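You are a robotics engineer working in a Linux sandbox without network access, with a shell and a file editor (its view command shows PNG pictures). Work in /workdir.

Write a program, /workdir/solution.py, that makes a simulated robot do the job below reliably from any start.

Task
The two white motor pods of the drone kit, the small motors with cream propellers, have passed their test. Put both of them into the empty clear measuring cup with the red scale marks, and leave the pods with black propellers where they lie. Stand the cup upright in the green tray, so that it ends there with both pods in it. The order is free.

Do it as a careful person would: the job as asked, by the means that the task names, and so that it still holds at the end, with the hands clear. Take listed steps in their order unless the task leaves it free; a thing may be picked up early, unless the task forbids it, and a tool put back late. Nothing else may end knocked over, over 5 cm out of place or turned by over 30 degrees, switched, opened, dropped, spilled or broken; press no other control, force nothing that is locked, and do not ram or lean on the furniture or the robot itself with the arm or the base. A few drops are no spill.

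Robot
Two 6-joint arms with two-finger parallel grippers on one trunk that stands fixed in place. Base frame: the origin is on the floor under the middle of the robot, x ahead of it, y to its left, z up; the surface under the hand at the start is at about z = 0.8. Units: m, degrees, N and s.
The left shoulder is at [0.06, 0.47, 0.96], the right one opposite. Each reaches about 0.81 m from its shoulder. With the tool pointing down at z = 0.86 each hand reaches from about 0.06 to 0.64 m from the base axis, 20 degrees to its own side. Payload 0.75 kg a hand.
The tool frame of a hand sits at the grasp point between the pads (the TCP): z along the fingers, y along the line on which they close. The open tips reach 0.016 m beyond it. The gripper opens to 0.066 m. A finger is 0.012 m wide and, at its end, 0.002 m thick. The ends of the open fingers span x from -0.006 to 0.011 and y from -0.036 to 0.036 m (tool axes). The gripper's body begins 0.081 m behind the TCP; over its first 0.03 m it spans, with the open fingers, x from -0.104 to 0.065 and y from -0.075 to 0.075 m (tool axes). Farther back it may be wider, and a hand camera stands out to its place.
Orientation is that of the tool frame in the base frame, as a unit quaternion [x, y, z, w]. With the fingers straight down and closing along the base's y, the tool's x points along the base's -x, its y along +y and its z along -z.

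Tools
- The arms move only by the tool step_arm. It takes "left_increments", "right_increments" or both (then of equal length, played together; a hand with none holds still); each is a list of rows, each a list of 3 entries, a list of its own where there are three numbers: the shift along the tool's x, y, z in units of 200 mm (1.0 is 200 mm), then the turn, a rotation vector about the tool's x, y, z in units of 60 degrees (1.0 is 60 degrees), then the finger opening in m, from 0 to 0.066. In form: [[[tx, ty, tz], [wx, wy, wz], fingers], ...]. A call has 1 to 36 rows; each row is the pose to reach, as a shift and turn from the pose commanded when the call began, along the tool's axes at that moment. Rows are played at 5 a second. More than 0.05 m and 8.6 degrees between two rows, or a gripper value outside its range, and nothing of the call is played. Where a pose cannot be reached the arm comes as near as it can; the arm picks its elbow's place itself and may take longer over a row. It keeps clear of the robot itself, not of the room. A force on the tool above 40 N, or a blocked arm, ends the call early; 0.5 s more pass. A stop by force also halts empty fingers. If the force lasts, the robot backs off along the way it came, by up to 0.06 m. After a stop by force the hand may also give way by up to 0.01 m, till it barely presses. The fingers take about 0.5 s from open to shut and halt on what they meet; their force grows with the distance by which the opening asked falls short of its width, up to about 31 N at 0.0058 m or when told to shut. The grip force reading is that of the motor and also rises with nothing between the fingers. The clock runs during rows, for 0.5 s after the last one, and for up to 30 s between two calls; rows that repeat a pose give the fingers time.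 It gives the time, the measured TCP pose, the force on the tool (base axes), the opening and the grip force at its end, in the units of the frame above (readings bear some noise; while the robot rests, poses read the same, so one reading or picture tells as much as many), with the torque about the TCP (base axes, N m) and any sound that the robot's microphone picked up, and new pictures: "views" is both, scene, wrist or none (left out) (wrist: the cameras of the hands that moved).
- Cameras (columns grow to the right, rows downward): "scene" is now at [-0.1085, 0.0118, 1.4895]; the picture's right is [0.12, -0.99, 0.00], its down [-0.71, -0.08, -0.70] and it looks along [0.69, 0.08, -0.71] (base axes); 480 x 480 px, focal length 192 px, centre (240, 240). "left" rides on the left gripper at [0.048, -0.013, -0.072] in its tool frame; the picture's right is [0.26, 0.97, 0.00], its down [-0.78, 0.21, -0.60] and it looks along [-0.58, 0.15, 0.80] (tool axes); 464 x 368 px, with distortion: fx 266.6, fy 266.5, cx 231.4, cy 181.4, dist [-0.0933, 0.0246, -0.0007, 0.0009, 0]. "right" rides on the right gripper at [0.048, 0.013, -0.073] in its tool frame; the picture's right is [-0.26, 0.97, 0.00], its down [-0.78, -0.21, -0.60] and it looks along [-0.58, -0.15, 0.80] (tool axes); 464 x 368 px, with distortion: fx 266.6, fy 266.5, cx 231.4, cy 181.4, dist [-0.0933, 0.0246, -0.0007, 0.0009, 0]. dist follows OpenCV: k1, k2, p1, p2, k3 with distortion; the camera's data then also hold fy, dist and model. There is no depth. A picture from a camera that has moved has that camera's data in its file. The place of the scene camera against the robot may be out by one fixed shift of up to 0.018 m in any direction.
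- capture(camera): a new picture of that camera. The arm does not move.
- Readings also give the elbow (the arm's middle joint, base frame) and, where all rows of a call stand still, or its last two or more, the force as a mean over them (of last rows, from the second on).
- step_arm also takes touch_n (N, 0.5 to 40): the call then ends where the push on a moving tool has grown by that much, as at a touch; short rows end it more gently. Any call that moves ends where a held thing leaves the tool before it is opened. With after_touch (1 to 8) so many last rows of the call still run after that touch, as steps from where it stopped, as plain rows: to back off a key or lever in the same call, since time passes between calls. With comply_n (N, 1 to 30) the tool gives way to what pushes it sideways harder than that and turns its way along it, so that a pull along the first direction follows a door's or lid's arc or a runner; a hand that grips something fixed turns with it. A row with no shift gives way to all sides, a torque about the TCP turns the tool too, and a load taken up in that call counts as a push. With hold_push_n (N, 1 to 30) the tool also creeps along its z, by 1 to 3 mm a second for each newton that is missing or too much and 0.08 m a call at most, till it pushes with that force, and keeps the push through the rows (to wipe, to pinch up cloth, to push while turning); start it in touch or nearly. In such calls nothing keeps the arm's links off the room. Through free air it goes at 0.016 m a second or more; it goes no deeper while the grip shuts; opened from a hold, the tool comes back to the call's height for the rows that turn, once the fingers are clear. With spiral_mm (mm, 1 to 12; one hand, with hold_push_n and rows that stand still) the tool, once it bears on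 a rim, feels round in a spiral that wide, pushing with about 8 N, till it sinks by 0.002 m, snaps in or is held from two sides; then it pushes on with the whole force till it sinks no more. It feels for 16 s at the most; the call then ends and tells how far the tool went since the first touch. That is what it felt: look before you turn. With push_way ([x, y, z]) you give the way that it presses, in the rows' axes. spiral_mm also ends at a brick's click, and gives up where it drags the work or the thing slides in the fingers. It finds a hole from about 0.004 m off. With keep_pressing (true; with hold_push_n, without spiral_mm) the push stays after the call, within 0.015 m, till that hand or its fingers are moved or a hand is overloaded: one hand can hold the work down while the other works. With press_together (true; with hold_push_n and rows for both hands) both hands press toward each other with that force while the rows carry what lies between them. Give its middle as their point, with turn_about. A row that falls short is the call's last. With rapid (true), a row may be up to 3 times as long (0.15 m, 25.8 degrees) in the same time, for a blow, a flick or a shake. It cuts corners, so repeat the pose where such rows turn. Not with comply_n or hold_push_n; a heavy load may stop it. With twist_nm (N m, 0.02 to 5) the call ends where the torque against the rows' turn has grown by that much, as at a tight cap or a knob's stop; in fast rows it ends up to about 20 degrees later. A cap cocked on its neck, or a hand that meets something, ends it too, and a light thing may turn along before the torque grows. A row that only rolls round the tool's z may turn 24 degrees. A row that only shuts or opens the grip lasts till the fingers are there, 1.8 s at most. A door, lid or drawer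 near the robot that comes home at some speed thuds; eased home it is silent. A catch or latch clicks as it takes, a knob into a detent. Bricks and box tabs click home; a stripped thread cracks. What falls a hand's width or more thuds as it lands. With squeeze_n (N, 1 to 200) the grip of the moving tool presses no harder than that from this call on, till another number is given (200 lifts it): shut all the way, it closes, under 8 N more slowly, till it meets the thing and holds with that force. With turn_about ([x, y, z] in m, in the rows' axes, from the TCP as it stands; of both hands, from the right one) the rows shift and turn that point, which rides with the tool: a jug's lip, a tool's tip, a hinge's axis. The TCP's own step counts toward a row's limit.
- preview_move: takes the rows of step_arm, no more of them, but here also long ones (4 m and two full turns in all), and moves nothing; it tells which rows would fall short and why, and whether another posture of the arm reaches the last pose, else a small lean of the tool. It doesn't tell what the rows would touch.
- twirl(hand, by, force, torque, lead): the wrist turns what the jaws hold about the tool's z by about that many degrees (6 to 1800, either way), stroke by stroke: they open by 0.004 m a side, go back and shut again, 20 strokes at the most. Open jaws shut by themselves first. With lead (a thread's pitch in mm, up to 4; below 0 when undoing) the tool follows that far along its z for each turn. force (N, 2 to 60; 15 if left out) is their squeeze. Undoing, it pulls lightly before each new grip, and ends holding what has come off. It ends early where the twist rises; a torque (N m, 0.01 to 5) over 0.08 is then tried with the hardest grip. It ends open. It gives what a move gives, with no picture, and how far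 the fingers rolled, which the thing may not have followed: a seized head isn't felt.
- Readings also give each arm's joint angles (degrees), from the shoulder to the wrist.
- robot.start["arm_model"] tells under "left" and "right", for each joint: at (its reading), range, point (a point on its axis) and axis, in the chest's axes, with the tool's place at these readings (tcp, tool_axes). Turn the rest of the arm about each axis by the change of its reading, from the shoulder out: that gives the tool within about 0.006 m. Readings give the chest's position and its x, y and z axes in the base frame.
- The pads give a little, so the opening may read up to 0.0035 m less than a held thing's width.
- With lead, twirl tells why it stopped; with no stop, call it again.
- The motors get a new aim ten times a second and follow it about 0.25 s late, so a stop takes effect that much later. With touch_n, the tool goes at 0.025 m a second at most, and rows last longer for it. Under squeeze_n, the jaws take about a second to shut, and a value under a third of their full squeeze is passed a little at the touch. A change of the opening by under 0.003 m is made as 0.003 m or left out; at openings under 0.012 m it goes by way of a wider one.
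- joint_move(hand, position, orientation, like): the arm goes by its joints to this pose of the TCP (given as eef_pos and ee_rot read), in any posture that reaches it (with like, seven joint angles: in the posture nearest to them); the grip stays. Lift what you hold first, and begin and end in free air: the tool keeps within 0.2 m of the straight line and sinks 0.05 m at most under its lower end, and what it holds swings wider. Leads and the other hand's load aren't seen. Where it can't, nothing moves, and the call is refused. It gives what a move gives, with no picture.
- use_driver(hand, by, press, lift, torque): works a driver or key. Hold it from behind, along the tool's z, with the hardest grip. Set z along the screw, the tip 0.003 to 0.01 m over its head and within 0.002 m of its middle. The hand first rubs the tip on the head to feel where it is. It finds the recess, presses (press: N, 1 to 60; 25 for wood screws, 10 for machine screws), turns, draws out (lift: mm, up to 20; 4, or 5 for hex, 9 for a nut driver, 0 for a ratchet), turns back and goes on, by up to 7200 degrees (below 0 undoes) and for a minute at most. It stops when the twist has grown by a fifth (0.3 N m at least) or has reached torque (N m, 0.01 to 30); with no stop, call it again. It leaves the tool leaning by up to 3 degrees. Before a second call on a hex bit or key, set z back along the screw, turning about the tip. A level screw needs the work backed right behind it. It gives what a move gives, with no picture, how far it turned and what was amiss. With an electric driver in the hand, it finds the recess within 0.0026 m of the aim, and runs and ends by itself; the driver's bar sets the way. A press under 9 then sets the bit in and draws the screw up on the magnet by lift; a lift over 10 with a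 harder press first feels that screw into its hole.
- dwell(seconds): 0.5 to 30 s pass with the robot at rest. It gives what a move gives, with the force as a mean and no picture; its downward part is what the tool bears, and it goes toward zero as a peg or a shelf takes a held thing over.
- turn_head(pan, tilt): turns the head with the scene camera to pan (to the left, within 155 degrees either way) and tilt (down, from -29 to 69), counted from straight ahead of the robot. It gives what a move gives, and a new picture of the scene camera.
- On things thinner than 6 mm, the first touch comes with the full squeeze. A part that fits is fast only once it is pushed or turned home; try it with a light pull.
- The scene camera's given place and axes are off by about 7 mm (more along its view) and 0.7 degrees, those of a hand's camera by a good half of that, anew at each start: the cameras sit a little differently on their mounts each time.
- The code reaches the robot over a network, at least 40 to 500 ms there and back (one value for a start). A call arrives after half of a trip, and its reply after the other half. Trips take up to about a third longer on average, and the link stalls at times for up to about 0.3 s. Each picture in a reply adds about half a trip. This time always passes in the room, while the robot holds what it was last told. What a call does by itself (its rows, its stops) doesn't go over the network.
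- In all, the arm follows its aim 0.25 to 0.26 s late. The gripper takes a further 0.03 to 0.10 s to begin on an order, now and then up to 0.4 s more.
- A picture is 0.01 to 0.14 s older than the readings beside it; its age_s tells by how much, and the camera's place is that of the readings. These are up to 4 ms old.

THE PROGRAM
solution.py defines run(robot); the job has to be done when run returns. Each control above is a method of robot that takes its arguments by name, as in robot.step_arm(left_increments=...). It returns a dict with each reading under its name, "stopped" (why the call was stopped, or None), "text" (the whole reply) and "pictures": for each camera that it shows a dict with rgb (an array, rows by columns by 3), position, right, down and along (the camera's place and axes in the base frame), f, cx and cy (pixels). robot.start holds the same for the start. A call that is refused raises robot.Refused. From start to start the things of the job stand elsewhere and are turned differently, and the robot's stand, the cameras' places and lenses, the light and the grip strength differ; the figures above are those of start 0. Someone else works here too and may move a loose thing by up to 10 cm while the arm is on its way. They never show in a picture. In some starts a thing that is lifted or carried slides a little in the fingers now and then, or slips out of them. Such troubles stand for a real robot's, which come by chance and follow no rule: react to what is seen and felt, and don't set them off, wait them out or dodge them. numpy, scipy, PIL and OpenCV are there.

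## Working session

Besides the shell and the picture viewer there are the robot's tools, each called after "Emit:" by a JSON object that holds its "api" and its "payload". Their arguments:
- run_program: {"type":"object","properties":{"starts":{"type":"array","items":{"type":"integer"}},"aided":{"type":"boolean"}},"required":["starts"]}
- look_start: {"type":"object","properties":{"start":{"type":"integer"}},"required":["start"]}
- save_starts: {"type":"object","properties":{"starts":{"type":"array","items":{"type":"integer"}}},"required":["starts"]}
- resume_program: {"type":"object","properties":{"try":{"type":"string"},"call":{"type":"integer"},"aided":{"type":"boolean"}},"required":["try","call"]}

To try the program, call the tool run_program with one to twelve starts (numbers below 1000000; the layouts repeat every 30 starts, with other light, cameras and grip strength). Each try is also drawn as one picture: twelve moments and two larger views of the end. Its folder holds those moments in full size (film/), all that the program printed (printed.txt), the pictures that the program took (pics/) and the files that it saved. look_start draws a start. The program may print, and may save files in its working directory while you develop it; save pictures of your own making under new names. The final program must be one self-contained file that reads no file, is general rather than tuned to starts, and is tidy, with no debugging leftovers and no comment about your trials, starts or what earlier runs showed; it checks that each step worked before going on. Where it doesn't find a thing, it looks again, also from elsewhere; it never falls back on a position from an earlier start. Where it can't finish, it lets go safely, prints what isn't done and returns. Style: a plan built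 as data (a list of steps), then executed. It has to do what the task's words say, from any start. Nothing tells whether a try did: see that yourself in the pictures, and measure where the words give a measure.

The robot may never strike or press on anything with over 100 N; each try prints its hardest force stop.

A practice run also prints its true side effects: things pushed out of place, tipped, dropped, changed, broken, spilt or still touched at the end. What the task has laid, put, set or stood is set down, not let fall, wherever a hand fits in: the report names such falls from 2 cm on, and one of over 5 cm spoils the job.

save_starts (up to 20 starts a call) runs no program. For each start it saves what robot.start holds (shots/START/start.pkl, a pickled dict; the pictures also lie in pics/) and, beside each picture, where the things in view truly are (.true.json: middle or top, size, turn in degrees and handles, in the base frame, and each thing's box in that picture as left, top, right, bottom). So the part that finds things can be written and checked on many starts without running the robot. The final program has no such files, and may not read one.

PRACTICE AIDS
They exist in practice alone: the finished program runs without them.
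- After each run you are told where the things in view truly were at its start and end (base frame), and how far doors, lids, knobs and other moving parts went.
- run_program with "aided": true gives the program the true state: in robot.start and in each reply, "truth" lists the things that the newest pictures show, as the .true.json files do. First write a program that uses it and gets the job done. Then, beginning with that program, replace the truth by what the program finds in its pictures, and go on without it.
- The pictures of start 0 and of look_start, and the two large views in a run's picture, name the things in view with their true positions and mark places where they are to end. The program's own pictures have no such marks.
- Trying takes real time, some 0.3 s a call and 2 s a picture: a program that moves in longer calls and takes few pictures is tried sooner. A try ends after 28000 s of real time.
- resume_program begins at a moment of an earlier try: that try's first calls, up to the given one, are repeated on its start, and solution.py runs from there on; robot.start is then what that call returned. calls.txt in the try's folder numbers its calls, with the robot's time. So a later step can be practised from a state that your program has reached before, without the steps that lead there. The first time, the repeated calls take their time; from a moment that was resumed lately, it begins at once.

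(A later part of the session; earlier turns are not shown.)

Emit:
{"api": "run_program", "payload": {"starts": [46,34,41,0], "aided": true}}

```text
start 46: the program ran to its end; ended at 570 s after 239 calls; force stops 0; side effects: none; picture: runs/016_start46/film.png
truly, at the start (base frame, m): white clockwise motor pod middle [0.704, 0.119, 0.82], turned 2.0 degrees; measuring cup middle [0.307, -0.01, 0.84], turned 87.0 degrees; white clockwise motor pod middle [0.628, 0.052, 0.816], turned -63.0 degrees; green pass tray top [0.463, -0.077, 0.803], turned -174.0 degrees; pass tray middle [0.463, -0.077, 0.811], turned -174.0 degrees; arm card middle [0.547, 0.184, 0.804], turned 177.0 degrees; arm card middle [0.582, -0.075, 0.801], turned -88.0 degrees; zip bag middle [0.558, 0.068, 0.803], its own corners [[0.512, 0.1, 0.804], [0.508, 0.042, 0.805], [0.602, 0.036, 0.802], [0.606, 0.094, 0.805]], 100% lying open; charging lead middle [0.557, 0.07, 0.801]; USB plug middle [0.568, 0.074, 0.803], turned -124.0 degrees; guide cover middle [0.61, 0.19, 0.803], turned to -0.0 degrees (shut 0.0, open 178.0); build guide middle [0.61, 0.19, 0.802], turned -86.0 degrees; black anticlockwise motor pod middle [0.639, 0.116, 0.821], turned 87.0 degrees; propeller middle [0.636, 0.073, 0.821], turned to 0.0 degrees (shut 0.0, open 360.0); hub power key middle [0.573, 0.373, 0.806], slid to -0.0 (shut 0.0, open 0.002)
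truly, at the end (base frame, m): white clockwise motor pod middle [0.462, -0.078, 0.876], turned 176.0 degrees; measuring cup middle [0.464, -0.076, 0.844], turned 87.0 degrees; white clockwise motor pod middle [0.464, -0.069, 0.865], turned -174.0 degrees; green pass tray top [0.463, -0.077, 0.803], turned -174.0 degrees; arm card middle [0.547, 0.184, 0.804], turned 177.0 degrees; flight hub middle [0.6, 0.4, 0.809], turned -90.0 degrees; guide cover middle [0.61, 0.19, 0.803], turned to -0.0 degrees (shut 0.0, open 178.0); arm card middle [0.647, 0.192, 0.804], turned -180.0 degrees; arm card middle [0.641, 0.181, 0.806], turned 180.0 degrees; flight cell middle [0.56, -0.452, 0.804], turned 6.0 degrees; charger mode slider middle [0.652, -0.416, 0.838], slid to 0.0 (shut 0.0, open 0.032); flight cell middle [0.568, -0.396, 0.804], turned -7.0 degrees; flight cell middle [0.568, -0.508, 0.804], turned 19.0 degrees; black anticlockwise motor pod middle [0.639, 0.116, 0.821], turned 87.0 degrees; mixing pot middle [0.75, 0.25, 0.82], turned -90.0 degrees; flight cell middle [0.56, -0.564, 0.804], turned 32.0 degrees
truly, parts that move: guide cover turns from 0 (shut) to 178 (open) degrees: -0 at the start, -0 to -0 on the way, -0 at the end; propeller turns from 0 (shut) to 360 (open) degrees: 0 at the start, -2.5 to 9.1 on the way, -2.5 at the end; hub power key slides from 0 (shut) to 2 (open) mm: -0 at the start, -0 to -0 on the way, -0 at the end; throttle dial turns from 0 (shut) to 120 (open) degrees: 0 at the start, 0 to 0 on the way, 0 at the end; thrust stand switch turns from 0 (shut) to 24 (open) degrees: 0 at the start, 0 to 0 on the way, 0 at the end; charger mode slider slides from 0 (shut) to 32 (open) mm: 0 at the start, 0 to 0 on the way, 0 at the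 end; propeller turns from 0 (shut) to 360 (open) degrees: 0 at the start, 0 to 0 on the way, 0 at the end; propeller turns from 0 (shut) to 360 (open) degrees: 1.3 at the start, 1.3 to 1.3 on the way, 1.3 at the end
Trying to pick up the other white pod: a pod has been moved.
Both white pods are in the cup, and the cup stands in the tray.

start 34: the program ran to its end; ended at 486 s after 197 calls; force stops 0; side effects: none; picture: runs/016_start34/film.png
truly, at the start (base frame, m): white clockwise motor pod middle [0.704, 0.119, 0.82], turned 2.0 degrees; measuring cup middle [0.409, 0.111, 0.84], turned 132.0 degrees; white clockwise motor pod middle [0.628, 0.052, 0.816], turned -63.0 degrees; green pass tray top [0.319, -0.179, 0.803], turned 36.0 degrees; pass tray middle [0.319, -0.179, 0.811], turned 36.0 degrees; arm card middle [0.547, 0.184, 0.804], turned 177.0 degrees; zip bag middle [0.558, 0.068, 0.803], its own corners [[0.512, 0.1, 0.804], [0.508, 0.042, 0.805], [0.602, 0.036, 0.802], [0.606, 0.094, 0.805]], 100% lying open; charging lead middle [0.557, 0.07, 0.801]; USB plug middle [0.568, 0.074, 0.803], turned -124.0 degrees; guide cover middle [0.61, 0.19, 0.803], turned to -0.0 degrees (shut 0.0, open 178.0); build guide middle [0.61, 0.19, 0.802], turned -86.0 degrees; hub power key middle [0.573, 0.373, 0.806], slid to -0.0 (shut 0.0, open 0.002); arm card middle [0.641, 0.181, 0.806], turned 180.0 degrees; black anticlockwise motor pod middle [0.639, 0.116, 0.821], turned 87.0 degrees; arm card middle [0.647, 0.192, 0.804], turned -180.0 degrees; propeller middle [0.636, 0.073, 0.821], turned to 0.0 degrees (shut 0.0, open 360.0)
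truly, at the end (base frame, m): white clockwise motor pod middle [0.322, -0.18, 0.874], turned 164.0 degrees; measuring cup middle [0.321, -0.179, 0.844], turned 117.0 degrees; white clockwise motor pod middle [0.319, -0.172, 0.865], turned -162.0 degrees; green pass tray top [0.319, -0.179, 0.803], turned 36.0 degrees; propeller middle [0.332, -0.172, 0.884], turned to 10.8 degrees (shut 0.0, open 360.0); propeller middle [0.331, -0.201, 0.885], turned to -15.7 degrees (shut 0.0, open 360.0); pass tray middle [0.319, -0.179, 0.811], turned 36.0 degrees; flight cell middle [0.56, -0.452, 0.804], turned 6.0 degrees; flight cell middle [0.568, -0.396, 0.804], turned -7.0 degrees; charger mode slider middle [0.652, -0.416, 0.838], slid to 0.0 (shut 0.0, open 0.032); flight cell middle [0.568, -0.508, 0.804], turned 19.0 degrees; flight cell middle [0.56, -0.564, 0.804], turned 32.0 degrees; cell charger middle [0.69, -0.45, 0.817], turned -90.0 degrees; duster middle [0.37, -0.639, 0.804], its own corners [[0.276, -0.564, 0.801], [0.286, -0.733, 0.801], [0.466, -0.72, 0.801], [0.453, -0.557, 0.801]], 95% lying open; spare clockwise propeller middle [0.554, -0.666, 0.807], turned -98.0 degrees; spare anticlockwise propeller middle [0.576, -0.67, 0.807], turned -95.0 degrees
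truly, parts that move: guide cover turns from 0 (shut) to 178 (open) degrees: -0 at the start, -0 to -0 on the way, -0 at the end; hub power key slides from 0 (shut) to 2 (open) mm: -0 at the start, -0 to -0 on the way, -0 at the end; propeller turns from 0 (shut) to 360 (open) degrees: 0 at the start, 0 to 10.3 on the way, 10.3 at the end; throttle dial turns from 0 (shut) to 120 (open) degrees: 0 at the start, 0 to 0 on the way, 0 at the end; propeller turns from 0 (shut) to 360 (open) degrees: 1.3 at the start, 1.3 to 1.3 on the way, 1.3 at the end; propeller turns from 0 (shut) to 360 (open) degrees: 0 at the start, 0 to 0 on the way, 0 at the end; charger mode slider slides from 0 (shut) to 32 (open) mm: 0 at the start, 0 to 0 on the way, 0 at the end; thrust stand switch turns from 0 (shut) to 24 (open) degrees: 0 at the start, 0 to 0 on the way, 0 at the end
Trying to pick up the other white pod: no way to reach a pod's guard.
Trying to pick up the other white pod: no way to reach a pod's guard.
Trying to pick up the other white pod: no way to reach a pod's guard.
Trying to pick up the other white pod: no way to reach a pod's guard.
Trying to pick up the other white pod: no way to reach a pod's guard.
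Trying to pick up the other white pod: no way to reach a pod's guard.
Trying to pick up the other white pod: no way to reach a pod's guard.
Trying to pick up the other white pod: no way to reach a pod's guard.
Trying to pick up the other white pod: no way to reach a pod's guard.
Not done: pick up the other white pod; put it into the cup as well; find the green tray; take hold of the cup; stand the cup in the tray

start 41: the program ran to its end; ended at 883 s after 407 calls; force stops 24, the hardest at 40 N; side effects: none; picture: runs/016_start41/film.png
truly, at the start (base frame, m): white clockwise motor pod middle [0.654, 0.069, 0.82], turned 2.0 degrees; measuring cup middle [0.227, 0.045, 0.84], turned 178.0 degrees; white clockwise motor pod middle [0.578, 0.002, 0.816], turned -63.0 degrees; green pass tray top [0.388, -0.19, 0.803], turned -97.0 degrees; pass tray middle [0.388, -0.19, 0.811], turned -97.0 degrees; arm card middle [0.497, 0.134, 0.804], turned 177.0 degrees; zip bag middle [0.508, 0.018, 0.803], its own corners [[0.462, 0.05, 0.804], [0.458, -0.008, 0.805], [0.552, -0.014, 0.802], [0.556, 0.044, 0.805]], 100% lying open; charging lead middle [0.507, 0.02, 0.801]; USB plug middle [0.518, 0.024, 0.803], turned -124.0 degrees; guide cover middle [0.56, 0.141, 0.803], turned to -0.0 degrees (shut 0.0, open 178.0); build guide middle [0.56, 0.141, 0.802], turned -86.0 degrees; arm card middle [0.532, -0.124, 0.801], turned -88.0 degrees; hub power key middle [0.523, 0.323, 0.806], slid to -0.0 (shut 0.0, open 0.002); arm card middle [0.591, 0.131, 0.806], turned 180.0 degrees; black anticlockwise motor pod middle [0.589, 0.066, 0.821], turned 87.0 degrees; arm card middle [0.597, 0.142, 0.804], turned -180.0 degrees
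truly, at the end (base frame, m): white clockwise motor pod middle [0.379, -0.196, 0.874], turned -129.0 degrees; measuring cup middle [0.378, -0.196, 0.844], turned 158.0 degrees; white clockwise motor pod middle [0.37, -0.197, 0.866], turned -85.0 degrees; green pass tray top [0.388, -0.19, 0.803], turned -97.0 degrees; propeller middle [0.373, -0.184, 0.884], turned to 36.2 degrees (shut 0.0, open 360.0); propeller middle [0.402, -0.195, 0.885], turned to -3.2 degrees (shut 0.0, open 360.0); pass tray middle [0.388, -0.19, 0.811], turned -97.0 degrees; micro plug middle [0.478, 0.006, 0.802], turned -94.0 degrees; zip bag middle [0.508, 0.018, 0.803], its own corners [[0.462, 0.05, 0.804], [0.458, -0.008, 0.805], [0.552, -0.014, 0.804], [0.555, 0.044, 0.806]], 100% lying open; charger mode slider middle [0.602, -0.466, 0.838], slid to 0.0 (shut 0.0, open 0.032); flight cell middle [0.518, -0.446, 0.804], turned -7.0 degrees; charging lead middle [0.507, 0.02, 0.802]; flight cell middle [0.51, -0.502, 0.804], turned 6.0 degrees; USB plug middle [0.518, 0.024, 0.803], turned -124.0 degrees; throttle dial middle [0.6, -0.32, 0.852], turned to 0.0 degrees (shut 0.0, open 120.0); charger start key middle [0.603, -0.536, 0.833], slid to -0.0 (shut 0.0, open 0.002)
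truly, parts that move: guide cover turns from 0 (shut) to 178 (open) degrees: -0 at the start, -0 to -0 on the way, -0 at the end; hub power key slides from 0 (shut) to 2 (open) mm: -0 at the start, -0 to -0 on the way, -0 at the end; throttle dial turns from 0 (shut) to 120 (open) degrees: 0 at the start, 0 to 0 on the way, 0 at the end; charger start key slides from 0 (shut) to 2 (open) mm: -0 at the start, -0 to -0 on the way, -0 at the end; propeller turns from 0 (shut) to 360 (open) degrees: 1.3 at the start, -3.2 to 37.3 on the way, 1.3 at the end; test key slides from 0 (shut) to 2 (open) mm: -0 at the start, -0 to -0 on the way, -0 at the end; charger mode slider slides from 0 (shut) to 32 (open) mm: 0 at the start, 0 to 0 on the way, 0 at the end; thrust stand switch turns from 0 (shut) to 24 (open) degrees: 0 at the start, 0 to 0 on the way, 0 at the end
Trying to pick up a white pod: a pod has been moved.
Trying to find the cup and see what is in it: the cup is not to be seen.
Trying to find the cup and see what is in it: the cup has been moved.
Trying to find the cup and see what is in it: the cup is not to be seen.
Trying to find the cup and see what is in it: the cup is not to be seen.
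Trying to find the cup and see what is in it: the cup is not to be seen.
Trying to find the cup and see what is in it: the cup has been moved.
Trying to find the cup and see what is in it: the cup is not to be seen.
Not done: look over the bench; find the cup and see what is in it; find both white pods; pick up a white pod; put it into the cup; pick up the other white pod; put it into the cup as well; find the green tray; take hold of the cup; stand the cup in the tray

start 0: the program ran to its end; ended at 581 s after 236 calls; force stops 0; side effects: none; picture: runs/016_start0/film.png
truly, at the start (base frame, m): measuring cup middle [0.315, 0.273, 0.84], turned -127.0 degrees; green pass tray top [0.319, -0.116, 0.803], turned 153.0 degrees; pass tray middle [0.319, -0.116, 0.811], turned 153.0 degrees; arm card middle [0.497, 0.234, 0.804], turned 177.0 degrees; hub power key middle [0.523, 0.423, 0.806], slid to -0.0 (shut 0.0, open 0.002); arm card middle [0.532, -0.024, 0.801], turned -88.0 degrees; micro plug middle [0.478, 0.106, 0.802], turned -93.0 degrees; guide cover middle [0.56, 0.241, 0.803], turned to -0.0 degrees (shut 0.0, open 178.0); build guide middle [0.56, 0.241, 0.802], turned -86.0 degrees; flight hub middle [0.55, 0.45, 0.809], turned -90.0 degrees; parts list middle [0.565, 0.239, 0.8], its own corners [[0.487, 0.288, 0.8], [0.494, 0.18, 0.8], [0.644, 0.191, 0.8], [0.636, 0.298, 0.8]], 100% lying open; arm card middle [0.591, 0.231, 0.806], turned 180.0 degrees; zip bag middle [0.508, 0.118, 0.803], its own corners [[0.462, 0.15, 0.804], [0.458, 0.092, 0.805], [0.552, 0.086, 0.802], [0.556, 0.144, 0.805]], 100% lying open; arm card middle [0.597, 0.242, 0.804], turned -180.0 degrees; charging lead middle [0.507, 0.12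, 0.801]; USB plug middle [0.518, 0.124, 0.803], turned -124.0 degrees
truly, at the end (base frame, m): white clockwise motor pod middle [0.318, -0.11, 0.878], turned -121.0 degrees; measuring cup middle [0.32, -0.116, 0.844], turned -120.0 degrees; white clockwise motor pod middle [0.319, -0.119, 0.866], turned -59.0 degrees; green pass tray top [0.319, -0.116, 0.803], turned 153.0 degrees; guide cover middle [0.56, 0.241, 0.803], turned to -0.0 degrees (shut 0.0, open 178.0); arm card middle [0.591, 0.231, 0.806], turned 180.0 degrees; arm card middle [0.497, 0.234, 0.804], turned 177.0 degrees; mixing pot middle [0.7, 0.3, 0.82], turned -90.0 degrees; charger start key middle [0.603, -0.436, 0.833], slid to -0.0 (shut 0.0, open 0.002); charger mode slider middle [0.602, -0.366, 0.838], slid to 0.0 (shut 0.0, open 0.032); flight hub middle [0.55, 0.45, 0.809], turned -90.0 degrees; zip bag middle [0.508, 0.118, 0.803], its own corners [[0.462, 0.15, 0.804], [0.458, 0.092, 0.805], [0.552, 0.086, 0.804], [0.555, 0.144, 0.805]], 100% lying open; flight cell middle [0.518, -0.458, 0.804], turned 19.0 degrees; flight cell middle [0.51, -0.402, 0.804], turned 6.0 degrees; cell charger middle [0.64, -0.4, 0.817], turned -90.0 degrees; flight cell middle [0.518, -0.346, 0.804], turned -7.0 degrees
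truly, parts that move: hub power key slides from 0 (shut) to 2 (open) mm: -0 at the start, -0 to -0 on the way, -0 at the end; guide cover turns from 0 (shut) to 178 (open) degrees: -0 at the start, -0 to -0 on the way, -0 at the end; charger mode slider slides from 0 (shut) to 32 (open) mm: 0 at the start, 0 to 0 on the way, 0 at the end; throttle dial turns from 0 (shut) to 120 (open) degrees: 0 at the start, 0 to 0 on the way, 0 at the end; bottom third parts cabinet drawer slides from 0 (shut) to 125 (open) mm: 0 at the start, 0 to 0 on the way, 0 at the end; propeller turns from 0 (shut) to 360 (open) degrees: 1.3 at the start, 1.3 to 1.3 on the way, 1.3 at the end; propeller turns from 0 (shut) to 360 (open) degrees: 0 at the start, 0 to 0 on the way, 0 at the end; propeller turns from 0 (shut) to 360 (open) degrees: 0 at the start, 0 to 0 on the way, 0 at the end
Trying to find the cup and see what is in it: the cup has been moved.
Trying to pick up the other white pod: a pod has been moved.
Trying to pick up the other white pod: a pod has been moved.
Both white pods are in the cup, and the cup stands in the tray.
```

```bash
cd /workdir/runs; for r in 016_start46 016_start34; do echo == $r; grep -v "STEP" $r/out.txt | sed 's/ was <.*//; s/  */ /g' | cut -c1-190 | uniq | grep -v "<b hub"; done
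```

```text
== 016_start46
33 t63 cup [ 0.315 -0.0044 0.8 ] 0.843 lately [ 0.3143 -0.0046 0.8 ] 0.6421
48 t95 pods at [0.676 0.118 0.82 ] 
 <W hub [0.6972 0.149 0.8037] z [-0.04 1. -0.09] b 58 s 0.43>
 <W hub [0.6429 0.0849 0.82 ] z [0.75 0.5 0.43] b -34 s 0.39>
57 t124 ready <W hub [0.6478 0.082 0.817 ] z [0.73 0.5 0.46] b -34 s 0.37> shift [ 0.0008 -0.0001 0.0005]
 hub err(tool) [-4.2 -2.9 -4.1] axis err [3.3 0.1 0.8] q [ 37. 46. 64. -11. 26. -16.]
60 t130 shut 0.0026
 TRUE cup [0.307, -0.01, 0.84] 0 [[397.0, 129.0, 20.0], [321.0, 62.0, 16.0]]
63 t136 held <W hub [0.6438 0.0855 0.9264] z [0.74 0.5 0.44] b -34 s 0.11>
 hub err(tool) [-5.7 -3.8 1.4] axis err [1. 0. 1.3] q [ 36. 47. 46. -5. 43. -23.]
68 t151 held <W hub [ 0.3226 -0.0018 0.9318] z [-0.13 -0.32 0.94] b -34 s 0.10 mid [ -5. 7. 112.] com [ 7. 8. 114.] up [-0.17 -0.31 0.94]>
 hub err(tool) [ 2.9 -2.4 -1.5] axis err [-3.6 -0.1 -0.7] q [ 42. 22. 113. 102. 58. 136.]
68 t151 side [-0.0003 -0.0005 0. ] 0.3342 [-0.0141 -0.0117 0. ] 0.3853
76 t162 held <W hub [0.3273 0.0022 0.8976] z [-0. -0.16 0.99] b -34 s 0.13 mid [-2. 7. 79.] com [ 9. 9. 80.] up [-0.03 -0.16 0.99]>
 hub err(tool) [ 1.2 -2.3 1.9] axis err [3.3 0. 2. ] q [ 40. 32. 110. 103. 67. 132.]
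76 t162 side [-0.0004 -0.0006 0. ] 0.2328 [0.01 0.0088 0. ] 0.2885
79 t166 release <W hub [0.3282 0.0027 0.8872] z [-0. -0.17 0.99] b -34 s 0.00 mid [-1. 8. 69.] com [10. 10. 69.] up [-0.03 -0.16 0.99]> 
 TRUE cup [0.307, -0.009, 0.84] 1 [[1.0, 6.0, 67.0]]
 hub err(tool) [ 1.7 -0.6 2.9] axis err [2.1 0.2 3.9] q [ 39. 33. 110. 104. 67. 130.]
93 t196 cup [ 0.3153 -0.0033 0.8 ] 0.8213 lately [ 0.3147 -0.0038 0.8 ] 0.5677
93 t196 contents 
 <W hub [0.3273 0.0013 0.8819] z [-0.11 -0.13 0.99] b -22 s 0.41 mid [-1. 7. 62.] com [11. 7. 64.] up [-0.11 -0.13 0.99]>
 TRUE cup [0.307, -0.009, 0.84] 0 [[0.0, 7.0, 62.0]]
103 t223 ready <W hub [0.7047 0.1497 0.8 ] z [-0.06 1. -0.02] b 58 s 0.31> shift [-0.0021 -0.0014 0.0073]
 hub err(tool) [-0.3 -9.2 -5.7] axis err [ 4.3 0.1 -0.4] q [ 34. 51. 57. -34. 37. 63.]
PRINT Trying to pick up the other white pod: a pod has been moved.
120 t261 pods at [0.7076 0.132 0.82 ] 
 <W hub [0.6972 0.1492 0.8041] z [-0.04 0.99 -0.1 ] b 58 s 0.45>
128 t285 ready <W hub [0.7004 0.1497 0.8025] z [-0.05 1. -0.06] b 58 s 0.28> shift [-0.0004 -0.0008 0.0028]
 hub err(tool) [-1.5 -9.2 -0.5] axis err [2.3 0.1 0.5] q [ 34. 50. 63. -44. 32. 74.]
133 t294 shut 0.0026
 TRUE cup [0.307, -0.009, 0.84] 0 [[397.0, 129.0, 21.0], [0.0, 7.0, 62.0]]
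136 t300 held <W hub [0.6985 0.1482 0.9138] z [-0.04 1. -0.09] b 58 s 0.28>
 hub err(tool) [-1.2 -9.6 1.1] axis err [1.2 0. 0.8] q [ 33. 49. 47. -30. 44. 55.]
141 t314 held <W hub [ 0.3258 -0.0229 0.9385] z [-0.06 -0.28 0.96] b 58 s 0.41 mid [ 0. -5. 123.] com [ 9. -13. 122.] up [ 0.13 -0.25 0.96]>
 hub err(tool) [ 0.8 -1.3 0.4] axis err [0.6 0. 0.4] q [ 38. 39. 80. 78. 84. 161.]
141 t314 side [0.0008 0.0007 0. ] 0.0472 [-0.027 0.0083 0. ] 0.2326
148 t325 held <W hub [ 0.3255 -0.0215 0.9045] z [ 0.01 -0.22 0.97] b 58 s 0.46 mid [-1. -5. 89.] com [ 8. -12. 87.] up [ 0.15 -0.16 0.97]>
 hub err(tool) [ 0.6 -1.3 1. ] axis err [0.2 0. 0.8] q [ 37. 45. 81. 83. 87. 154.]
148 t325 side [-0.003 -0.0006 0. ] 0.1767 [-0.0797 -0.001 0. ] 0.2968
150 t327 release <W hub [ 0.3248 -0.0208 0.8922] z [ 0.01 -0.23 0.97] b 58 s 0.00 mid [-2. -4. 77.] com [ 7. -11. 75.] up [ 0.16 -0.17 0.97]> 
 TRUE cup [0.307, -0.009, 0.84] 0 [[-4.0, -2.0, 76.0], [0.0, 7.0, 62.0]]
 hub err(tool) [ 0.1 -1. 0.8] axis err [-0.1 0. 0.9] q [ 37. 47. 81. 83. 86. 153.]
164 t356 cup [ 0.3161 -0.0026 0.8 ] 0.8214 lately [ 0.3156 -0.003 0.8 ] 0.5775
164 t356 contents 
 <W hub [ 0.3281 -0.024 0.8827] z [ 0.13 -0.38 0.92] b 48 s 0.44 mid [-1. -5. 71.] com [ 8. -13. 67.] up [ 0.35 -0.19 0.92]>
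 TRUE cup [0.307, -0.009, 0.84] 0 [[-2.0, -3.0, 72.0], [0.0, 7.0, 61.0]]
173 t378 contents 
 <W hub [ 0.329 -0.0236 0.8826] z [ 0.13 -0.38 0.91] b 48 s 0.43 mid [-0. -5. 71.] com [ 9. -12. 67.] up [ 0.36 -0.19 0.91]>
 <W hub [0.3289 0.0029 0.8817] z [-0.1 -0.13 0.99] b -26 s 0.34 mid [-0. 7. 62.] com [12. 8. 64.] up [-0.11 -0.12 0.99]>
 TRUE cup [0.307, -0.009, 0.84] 0 [[-2.0, -3.0, 72.0], [0.0, 7.0, 61.0]]
180 t407 tray [ 0.474 -0.0677 0.8 ] 6 0.8299
189 t428 before grasp [0.0001 0.0008 0. ] 0.3626 ['0.1392', '0.1069']
192 t436 shut on cup 0.0527 10.6
 TRUE cup [0.307, -0.01, 0.84] 0 [[-3.0, -2.0, 72.0], [0.0, 7.0, 61.0]]
 ## moved 193 measuring cup [0.307, -0.01, 0.84] [0.308, -0.008, 0.871] 1
 ## moved 195 measuring cup [0.308, -0.008, 0.871] [0.462, -0.077, 0.88] 0
 ## moved 199 measuring cup [0.462, -0.078, 0.88] [0.464, -0.076, 0.852] 0
 ## moved 200 measuring cup [0.464, -0.076, 0.852] [0.464, -0.076, 0.844] 0
218 t494 cup [ 0.4979 -0.0124 0.803 ] 0.3738 lately [ 0.4981 -0.012 0.803 ] 0.3222
218 t494 cup by pods [ 0.4739 -0.0654 0.803 ] 0.5867 
 <W hub [ 0.4863 -0.0877 0.8858] z [ 0.13 -0.37 0.92] b 50 s 0.42 mid [-1. -4. 71.] com [ 8. -12. 67.] up [ 0.35 -0.18 0.92]>
218 t494 contents 
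 <W hub [ 0.4862 -0.0877 0.8857] z [ 0.14 -0.37 0.92] b 50 s 0.42 mid [-1. -6. 71.] com [ 8. -14. 67.] up [ 0.35 -0.18 0.92]>
 TRUE cup [0.464, -0.076, 0.844] 0 [[-2.0, -2.0, 72.0], [0.0, 7.0, 61.0]]
230 t536 contents 
 <W hub [ 0.4863 -0.0874 0.8864] z [ 0.13 -0.38 0.92] b 50 s 0.41 mid [-1. -6. 72.] com [ 8. -13. 68.] up [ 0.35 -0.19 0.92]>
 <W hub [ 0.4856 -0.0614 0.8858] z [-0.12 -0.13 0.98] b -26 s 0.35 mid [-1. 5. 63.] com [11. 6. 65.] up [-0.13 -0.12 0.98]>
 TRUE cup [0.464, -0.076, 0.844] 0 [[-2.0, -2.0, 72.0], [0.0, 7.0, 61.0]]
237 t562 tray [ 0.473 -0.067 0.8 ] 9 0.718
PRINT Both white pods are in the cup, and the cup stands in the tray.
end 239 570.2 cpu 71.53851408300001 [-0.0921 -0.1239 0.2931 -2.9167 -0.3521 -2.159 0.0034 0.002 -0.0066 -0.007 -0.0006 -0.0001 0.0018 0.003 0.0002]
== 016_start34
32 t68 cup [0.4066 0.0988 0.8 ] 0.8543 lately [0.4066 0.0988 0.8 ] 0.7672
46 t101 pods at [0.662 0.092 0.82 ] 
 <W hub [0.6334 0.056 0.821 ] z [0.77 0.47 0.43] b -34 s 0.45>
 <W hub [0.6903 0.1177 0.8047] z [ 0.02 0.99 -0.1 ] b 54 s 0.42>
55 t128 ready <W hub [0.6348 0.055 0.8205] z [0.79 0.45 0.42] b -34 s 0.27> shift [ 0.0001 0.0002 -0.0012]
 hub err(tool) [ 4.3 2. -3.5] axis err [-1.5 -0. -1. ] q [ 38. 46. 66. -12. 20. -23.]
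62 t142 shut 0.0025
 TRUE cup [0.409, 0.111, 0.84] 0 [[295.0, 8.0, 20.0], [219.0, -59.0, 17.0]]
65 t148 held <W hub [0.6253 0.0549 0.927 ] z [0.81 0.41 0.41] b -34 s 0.18>
 hub err(tool) [ 4.8 1.4 -3.5] axis err [-4.5 -0. -1.9] q [ 38. 44. 53. -9. 36. -27.]
70 t165 held <W hub [0.4135 0.1055 0.9306] z [ 0.01 -0.19 0.98] b -34 s 0.24 mid [ -6. 3. 111.] com [ 4. 9. 113.] up [-0.08 -0.17 0.98]>
 hub err(tool) [ 1.2 -1.8 -0.8] axis err [ 1.7 -0. -1.5] q [ 24. 21. 120. 96. 67. 133.]
70 t165 side [-0.0019 -0.0024 0. ] 0.3103 [-0.0187 -0.0313 0. ] 0.4251
77 t177 held <W hub [0.4155 0.1073 0.8958] z [-0. -0.18 0.98] b -34 s 0.24 mid [-4. 5. 76.] com [ 6. 10. 78.] up [-0.09 -0.16 0.98]>
 hub err(tool) [ 0.2 -2.1 -1. ] axis err [ 2.2 0. -1.8] q [ 24. 27. 120. 99. 68. 126.]
77 t177 side [-0.0005 0.0001 0. ] 0.4054 [-0.0027 -0.0037 0. ] 0.3829
81 t183 release <W hub [0.4154 0.107 0.8837] z [-0.01 -0.18 0.98] b -34 s 0.00 mid [-4. 5. 64.] com [ 6. 10. 66.] up [-0.09 -0.16 0.98]> 
 TRUE cup [0.41, 0.113, 0.841] 1 [[294.0, 6.0, 19.0], [-4.0, 6.0, 65.0]]
 hub err(tool) [ 0.2 -0.8 -0.5] axis err [ 2.1 0. -1.5] q [ 24. 29. 119. 99. 69. 124.]
95 t217 cup [0.4067 0.1012 0.8 ] 0.8427 lately [0.4068 0.1012 0.8 ] 0.7629
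95 t217 contents 
 <W hub [0.4152 0.1094 0.8822] z [-0.01 -0.21 0.98] b -24 s 0.49 mid [-5. 6. 63.] com [ 6. 11. 64.] up [-0.1 -0.18 0.98]>
 TRUE cup [0.409, 0.113, 0.84] 0 [[295.0, 6.0, 20.0], [-4.0, 7.0, 62.0]]
103 t237 ready <W hub [0.6898 0.1182 0.8041] z [ 0.01 0.99 -0.11] b 54 s 0.33> shift [ 0.001 0.001 -0.0001]
 hub err(tool) [-1.5 4.9 -0.4] axis err [-2.2 0. 0.3] q [ 35. 53. 54. -38. 39. 59.]
108 t248 shut 0.0025
 TRUE cup [0.409, 0.113, 0.84] 0 [[296.0, 5.0, 22.0], [-4.0, 7.0, 62.0]]
111 t254 held <W hub [0.69 0.1156 0.9083] z [ 0.01 1. -0.09] b 54 s 0.25>
 hub err(tool) [ 0.8 5.5 -1.2] axis err [-1.2 -0. -0.7] q [ 35. 56. 32. -28. 55. 44.]
115 t266 held <W hub [0.4177 0.082 0.9414] z [-0.11 -0.26 0.96] b 54 s 0.24 mid [ 3. -4. 125.] com [ 11. -13. 124.] up [ 0.11 -0.25 0.96]>
 hub err(tool) [-0.1 -1. 1.6] axis err [-0. -0. -0.5] q [ 23. 47. 64. 63. 104. 161.]
115 t266 side [-0.003 -0.0005 0. ] 0.224 [-0.0575 0.0363 0. ] 0.1951
123 t280 held <W hub [0.4127 0.0841 0.9012] z [-0.1 -0.24 0.97] b 54 s 0.24 mid [-2. -2. 85.] com [ 6. -11. 84.] up [ 0.11 -0.23 0.97]>
 hub err(tool) [-0.7 -0.7 2.3] axis err [ 1. -0. -1.4] q [ 23. 51. 66. 62. 103. 156.]
123 t280 side [-0.0015 0.0008 0. ] 0.4311 [-0.029 -0.0249 0. ] 0.2029
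126 t284 release <W hub [0.4147 0.0823 0.8933] z [-0.1 -0.23 0.97] b 54 s 0.00 mid [-0. -4. 77.] com [ 8. -13. 76.] up [ 0.1 -0.23 0.97]> 
 TRUE cup [0.409, 0.113, 0.84] 0 [[-3.0, -2.0, 77.0], [-4.0, 7.0, 62.0]]
 hub err(tool) [ 0.3 -1.8 2.1] axis err [ 1.1 -0. -1.2] q [ 23. 52. 66. 62. 102. 155.]
140 t318 cup [0.4075 0.1015 0.8 ] 0.8444 lately [0.4076 0.1015 0.8 ] 0.7643
140 t318 contents 
 <W hub [0.4205 0.0812 0.8821] z [-0.03 -0.42 0.91] b 34 s 0.47 mid [ 3. -3. 69.] com [ 11. -11. 67.] up [ 0.27 -0.32 0.91]>
 <W hub [0.4162 0.1099 0.8821] z [-0.03 -0.2 0.98] b -22 s 0.40 mid [-4. 6. 62.] com [ 7. 11. 64.] up [-0.11 -0.17 0.98]>
 TRUE cup [0.409, 0.113, 0.84] 0 [[1.0, 0.0, 70.0], [-3.0, 6.0, 61.0]]
148 t342 tray [ 0.3155 -0.1886 0.8 ] 36 0.8379
154 t361 before grasp [0.001 0.0047 0. ] 0.4619 ['-0.08192', '-0.06146']
157 t370 shut on cup 0.0526 9.8
 TRUE cup [0.409, 0.113, 0.84] 0 [[0.0, -1.0, 70.0], [-3.0, 6.0, 61.0]]
 ## moved 158 measuring cup [0.409, 0.113, 0.84] [0.406, 0.113, 0.873] 0
 ## moved 160 measuring cup [0.406, 0.113, 0.873] [0.337, -0.12, 0.877] 0
 ## moved 161 measuring cup [0.337, -0.12, 0.877] [0.321, -0.176, 0.879] 0
 ## moved 163 measuring cup [0.319, -0.178, 0.879] [0.319, -0.177, 0.875] 1
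 ## moved 164 measuring cup [0.319, -0.177, 0.875] [0.323, -0.178, 0.881] 0
 ## moved 165 measuring cup [0.323, -0.178, 0.881] [0.319, -0.179, 0.881] 0
 ## moved 167 measuring cup [0.319, -0.178, 0.881] [0.32, -0.178, 0.851] 0
 ## moved 168 measuring cup [0.32, -0.178, 0.851] [0.321, -0.178, 0.844] 0
186 t441 cup [ 0.3034 -0.1369 0.803 ] 0.3391 lately [ 0.3034 -0.1369 0.803 ] 0.3391
186 t441 cup by pods [ 0.3128 -0.2007 0.803 ] 0.3223 
 <W hub [ 0.3218 -0.2113 0.8859] z [-0.08 -0.37 0.92] b 38 s 0.48 mid [-1. -4. 70.] com [ 6. -14. 67.] up [ 0.27 -0.28 0.92]>
186 t441 contents 
 <W hub [ 0.3218 -0.2113 0.8859] z [-0.08 -0.37 0.92] b 38 s 0.48 mid [ 2. 8. 70.] com [ 9. -2. 67.] up [ 0.27 -0.27 0.92]>
 TRUE cup [0.321, -0.179, 0.844] 0 [[1.0, -1.0, 70.0], [-2.0, 7.0, 61.0]]
197 t485 contents 
 <W hub [ 0.3283 -0.1796 0.8861] z [-0.08 -0.15 0.99] b -22 s 0.47 mid [ 3. 20. 63.] com [14. 23. 65.] up [-0.11 -0.12 0.99]>
 <W hub [ 0.327 -0.209 0.8862] z [-0.08 -0.38 0.92] b 36 s 0.46 mid [ 7. 10. 70.] com [14. 1. 67.] up [ 0.27 -0.29 0.92]>
 TRUE cup [0.321, -0.179, 0.844] 0 [[1.0, -1.0, 70.0], [-2.0, 7.0, 61.0]]
PRINT Trying to pick up the other white pod: no way to reach a pod's guard.
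PRINT Not done: pick up the other white pod; put it into the cup as well; find the green tray; take hold of the cup; stand the cup in the tray
end 197 484.9 cpu 55.741355432 [-0.5064 0.742 0.0108 4.3091 -1.6527 -1.363 -0.0002 -0.0037 -0.0033 -0.0102 0.0025 0.0008 -0.0028 -0.0129 -0.0001]
```

```bash
cd /workdir/runs; for r in 016_start41 016_start0; do echo == $r; grep -v "hub err" $r/out.txt | sed 's/ was <.*//; s/  */ /g; s/stopped in row/row/; s/(left hand).*limit//; s/(the read.*//' | cut -c1-150 | uniq | grep -v "<b hub\| held \| side \|## moved\|^[0-9]* t[0-9]* STEP [pt]" | head -62 | tr '\n' '|' | sed 's/|\([0-9]* t\)/\n\1/g'; done
```

```text
== 016_start41
0 t0 STEP move the right arm aside
2 t4 STEP look over the bench
22 t40 STEP find the cup and see what is in it
32 t62 cup [0.2273 0.0422 0.8 ] 0.7608 lately [0.2269 0.0424 0.8 ] 0.6507
32 t62 STEP find both white pods
46 t93 pods at [0.62 0.05 0.82] | <W hub [0.5855 0.0168 0.8204] z [0.77 0.48 0.43] b -34 s 0.45>| <W hub [0.6417 0.0792 0.8038] z [-0.01 1. -0.09] b 56 s 0.44>
55 t119 ready <W hub [0.5919 0.0129 0.8151] z [0.72 0.49 0.5 ] b -34 s 0.25> shift [ 0.0052 -0.0016 -0.0025]|PRINT Trying to pick up a white pod: a pod has been moved.
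55 t119 STEP find both white pods
71 t154 pods at [ 0.5777 -0.0052 0.82 ] | <W hub [0.5855 0.017 0.8209] z [0.77 0.48 0.43] b -32 s 0.35>
85 t187 pods at [ 0.5777 -0.0052 0.82 ] | <W hub [0.5856 0.0168 0.8206] z [0.77 0.47 0.44] b -32 s 0.30>
85 t187 STEP find both white pods
99 t223 pods at [0.62 0.05 0.82] | <W hub [0.6422 0.0791 0.8039] z [-0. 1. -0.09] b 54 s 0.44>| <W hub [0.586 0.0169 0.8207] z [0.77 0.48 0.43] b -34 s 0.44>
108 t250 ready <W hub [0.5893 0.0147 0.818 ] z [0.75 0.48 0.46] b -34 s 0.34> shift [ 0.0007 -0.0007 0.0008]
112 t259 shut 0.0025| TRUE cup [0.227, 0.045, 0.84] 0 [[427.0, 24.0, 20.0], [352.0, -43.0, 16.0]]
126 t282 release <W hub [0.2197 0.0509 0.8864] z [0.17 0.01 0.98] b -34 s 0.00 mid [-4. -5. 67.] com [-9. 6. 68.] up [-0.07 -0.16 0.98]> | TRUE cup [0.227, 0.045, 0.84] 0 [[427.0, 24.0, 20.0], [-5.0, -6.0, 67.0]]
129 t288 STEP find the cup and see what is in it
140 t312 cup [0.2277 0.0426 0.8 ] 0.736 lately [0.2278 0.0417 0.8 ] 0.6525
140 t312 contents | <W hub [0.2196 0.0519 0.8813] z [0.24 0.02 0.97] b 6 s 0.41 mid [-7. -5. 62.] com [-12. 6. 64.] up [-0.06 -0.24 0.97]>| TRUE cup [0.227, 0.045, 0.84] 0 [[427.0, 24.0, 20.0], [-8.0, -5.0, 62.0]]
145 t330 ready <W hub [0.6418 0.0799 0.8036] z [-0. 0.99 -0.11] b 54 s 0.30> shift [ 0.0004 0.0013 -0. ]
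150 t339 shut 0.0025| TRUE cup [0.227, 0.045, 0.84] 0 [[427.0, 23.0, 21.0], [-8.0, -5.0, 62.0]]
167 t367 release <W hub [0.2502 0.0539 0.8858] z [0.45 0.05 0.89] b 54 s 0.00 mid [ 4. 1. 75.] com [12. 8. 71.] up [ 0.37 -0.25 0.89]> | TRUE cup [0.227, 0.045, 0.84] 0 [[3.0, -3.0, 75.0], [-7.0, -5.0, 62.0]]
170 t375 STEP find the cup and see what is in it
182 t402 cup [0.2308 0.0429 0.8 ] 0.7002 lately [0.2308 0.0427 0.8 ] 0.5701
182 t402 contents | <W hub [0.2518 0.0525 0.8823] z [ 0.39 -0. 0.92] b 44 s 0.43 mid [ 3. 1. 70.] com [12. 8. 67.] up [ 0.31 -0.23 0.92]>| <W hub [0.2212 0.0526 0.8813] z [0.24 0.02 0.97] b 8 s 0.34 mid [-9. -5. 62.] com [-13. 6. 64.] up [-0.07 -0.23 0.97]>| TRUE cup [0.228, 0.045, 0.84] 0 [[1.0, -1.0, 70.0], [-8.0, -5.0, 62.0]]
182 t402 STEP find the green tray
191 t433 tray [ 0.3871 -0.1947 0.8 ] 84 0.8502
199 t454 before grasp [ 0.0717 -0.015 0. ] 0.2109 ['0.01984', '-0.002196']|SHORT 202 force: 0.0|right_joint angles: [4.9, 8.3, 0.0, 73.5, 0.0, 98.9, 50.1]|right_elbow: [0.1619, -0.461, 1.2479]|left joints allow a turn about the tool's z of: [0.0, -20.0]|chest position: [-0.0, 0.0001, 0.9598]|chest axes: [[1.0, 0.0, 0.0], [0.0, 1.0, 0.0], [0.0, 0.0, 1.0]]|head pan, tilt: [-6.3, 56.8]|SHORT 203 force: 0.0|right_joint angles: [4.9, 8.3, 0.0, 73.5, 0.0, 98.9, 50.1]|right_elbow: [0.1619, -0.461, 1.2479]|left joints allow a turn about the tool's z of: [0.0, -20.0]|chest position: [-0.0, 0.0001, 0.9598]|chest axes: [[1.0, 0.0, 0.0], [0.0, 1.0, 0.0], [0.0, 0.0, 1.0]]|head pan, tilt: [-6.3, 56.8]|SHORT 204 force: 0.1|right_joint angles: [4.9, 8.3, 0.0, 73.5, 0.0, 98.9, 50.1]|right_elbow: [0.1619, -0.461, 1.2479]|left joints allow a turn about the tool's z of: [0.0, -20.0]|chest position: [-0.0, 0.0001, 0.9598]|== 016_start0
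0 t0 STEP move the right arm aside
2 t5 STEP look over the bench
22 t43 STEP find the cup and see what is in it
33 t70 cup [0.3118 0.2111 0.8 ] 0.6337 lately [0.3121 0.2109 0.8 ] 0.6904|PRINT Trying to find the cup and see what is in it: the cup has been moved.
33 t70 STEP find the cup and see what is in it
43 t92 cup [0.3124 0.2115 0.8 ] 0.8422 lately [0.3128 0.2121 0.8 ] 0.6396
43 t92 STEP find both white pods
55 t121 pods at [0.63 0.172 0.82 ] | <W hub [0.6511 0.2036 0.8041] z [-0.04 1. -0.09] b 54 s 0.47>| <W hub [0.5969 0.139 0.8206] z [0.75 0.5 0.44] b -32 s 0.41>
63 t141 ready <W hub [0.5978 0.1382 0.8182] z [0.67 0.5 0.55] b -32 s 0.24> shift [ 0.001 -0.0033 0.0007]
67 t150 shut 0.0025| TRUE cup [0.304, 0.203, 0.84] 0 [[350.0, -34.0, 20.0], [275.0, -101.0, 17.0]]
81 t176 release <W hub [0.3064 0.2182 0.8883] z [ 0.28 -0.02 0.96] b -32 s 0.00 mid [-5. -7. 69.] com [-10. 4. 71.] up [-0.13 -0.25 0.96]> | TRUE cup [0.304, 0.202, 0.84] 0 [[350.0, -33.0, 20.0], [-2.0, -5.0, 67.0]]
84 t184 STEP find the cup and see what is in it
95 t211 cup [0.3124 0.2117 0.8 ] 0.8074 lately [0.3124 0.2115 0.8 ] 0.7143
95 t211 contents | <W hub [0.3085 0.2211 0.882 ] z [ 0.04 -0.08 1. ] b -18 s 0.56 mid [ 1. -3. 62.] com [-3. 8. 64.] up [-0.08 -0.01 1. ]>| TRUE cup [0.304, 0.203, 0.84] 0 [[1.0, -3.0, 62.0]]
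101 t227 ready <W hub [0.6589 0.2046 0.7995] z [-0.06 1. -0.02] b 54 s 0.40> shift [-0.0028 -0.0011 0.0082]|PRINT Trying to pick up the other white pod: a pod has been moved.
101 t227 STEP find both white pods
117 t270 pods at [0.6614 0.1866 0.82 ] | <W hub [0.6511 0.2041 0.8041] z [-0.04 0.99 -0.09] b 54 s 0.49>
122 t286 ready <W hub [0.6607 0.2046 0.7983] z [-0.06 1. -0.02] b 54 s 0.42> shift [-0.0035 -0.0017 0.0102]|PRINT Trying to pick up the other white pod: a pod has been moved.
122 t286 STEP find both white pods
138 t328 pods at [0.6614 0.1871 0.82 ] | <W hub [0.6513 0.2042 0.8043] z [-0.04 0.99 -0.09] b 56 s 0.48>
146 t349 ready <W hub [0.6506 0.204 0.8043] z [-0.04 0.99 -0.12] b 56 s 0.29> shift [ 0.0003 0.0005 -0.0001]
153 t363 shut 0.0025| TRUE cup [0.304, 0.203, 0.84] 0 [[351.0, -34.0, 21.0]]
171 t401 release <W hub [0.3349 0.2144 0.8922] z [ 0.33 -0.3 0.9 ] b 56 s 0.00 mid [ 2. 5. 80.] com [14. 7. 77.] up [ 0.27 -0.35 0.9 ]> | TRUE cup [0.304, 0.203, 0.84] 0 [[-1.0, 3.0, 79.0], [1.0, -3.0, 62.0]]
174 t409 STEP find the cup and see what is in it
185 t436 cup [0.313 0.2122 0.8 ] 0.7889 lately [0.3132 0.212 0.8 ] 0.701
185 t436 contents | <W hub [0.3366 0.2184 0.8822] z [ 0.48 -0.22 0.85] b 42 s 0.53 mid [ 2. 6. 73.] com [12. 9. 68.] up [ 0.41 -0.34 0.85]>| <W hub [0.3083 0.2213 0.8821] z [ 0.05 -0.07 1. ] b -20 s 0.45 mid [-0. -3. 62.] com [-5. 8. 64.] up [-0.09 -0.02 1. ]>| TRUE cup [0.304, 0.203, 0.84] 0 [[-1.0, 5.0, 74.0], [0.0, -3.0, 62.0]]
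185 t436 STEP find the green tray
192 t459 tray [ 0.3359 -0.1061 0.8 ] 156 0.8592
199 t480 before grasp [0.0018 0.0037 0. ] 0.2975 ['0.2575', '-0.04374']
202 t489 shut on cup 0.0526 12.4| TRUE cup [0.305, 0.202, 0.84] 0 [[-2.0, 6.0, 74.0], [-1.0, -3.0, 62.0]]
202 t489 STEP stand the cup in the tray
214 t515 STEP find the cup and see what is in it
227 t549 cup [ 0.3351 -0.1064 0.803 ] 0.4411 lately [ 0.3211 -0.0687 0.803 ] 0.3974
227 t549 cup by pods [ 0.3351 -0.1064 0.803 ] 0.4426 | <W hub [ 0.3584 -0.0959 0.8865] z [ 0.5 -0.14 0.85] b 46 s 0.54 mid [ 1. 7. 74.] com [11. 12. 69.] up [ 0.42 -0.32 0.85]>| <W hub [ 0.3297 -0.0978 0.887 ] z [ 0.08 -0.09 0.99] b -22 s 0.48 mid [-0. -3. 64.] com [-6. 7. 66.] up [-0.12 -0.02 0.99]>
227 t549 contents | <W hub [ 0.3584 -0.0959 0.8865] z [ 0.5 -0.14 0.85] b 46 s 0.54 mid [ 2. 7. 74.] com [12. 12. 69.] up [ 0.42 -0.32 0.85]>| <W hub [ 0.3297 -0.0978 0.887 ] z [ 0.08 -0.09 0.99] b -22 s 0.48 mid [ 1. -2. 64.] com [-5. 8. 66.] up [-0.12 -0.02 0.99]>| TRUE cup [0.32, -0.116, 0.844] 0 [[-2.0, 6.0, 74.0], [-1.0, -3.0, 62.0]]
227 t549 STEP find the green tray
234 t571 tray [ 0.3357 -0.1058 0.8 ] 153 0.7853|PRINT Both white pods are in the cup, and the cup stands in the tray.|end 236 581.1 cpu 48.069020553 [-0.1182 -0.2466 0.9074 -4.2487 -2.0167 0.6783 -0.0024 0.0003 -0.0013 -0.0037 -0.0012 -0.0001 0.0052 -0.0012 0.0005]|
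```

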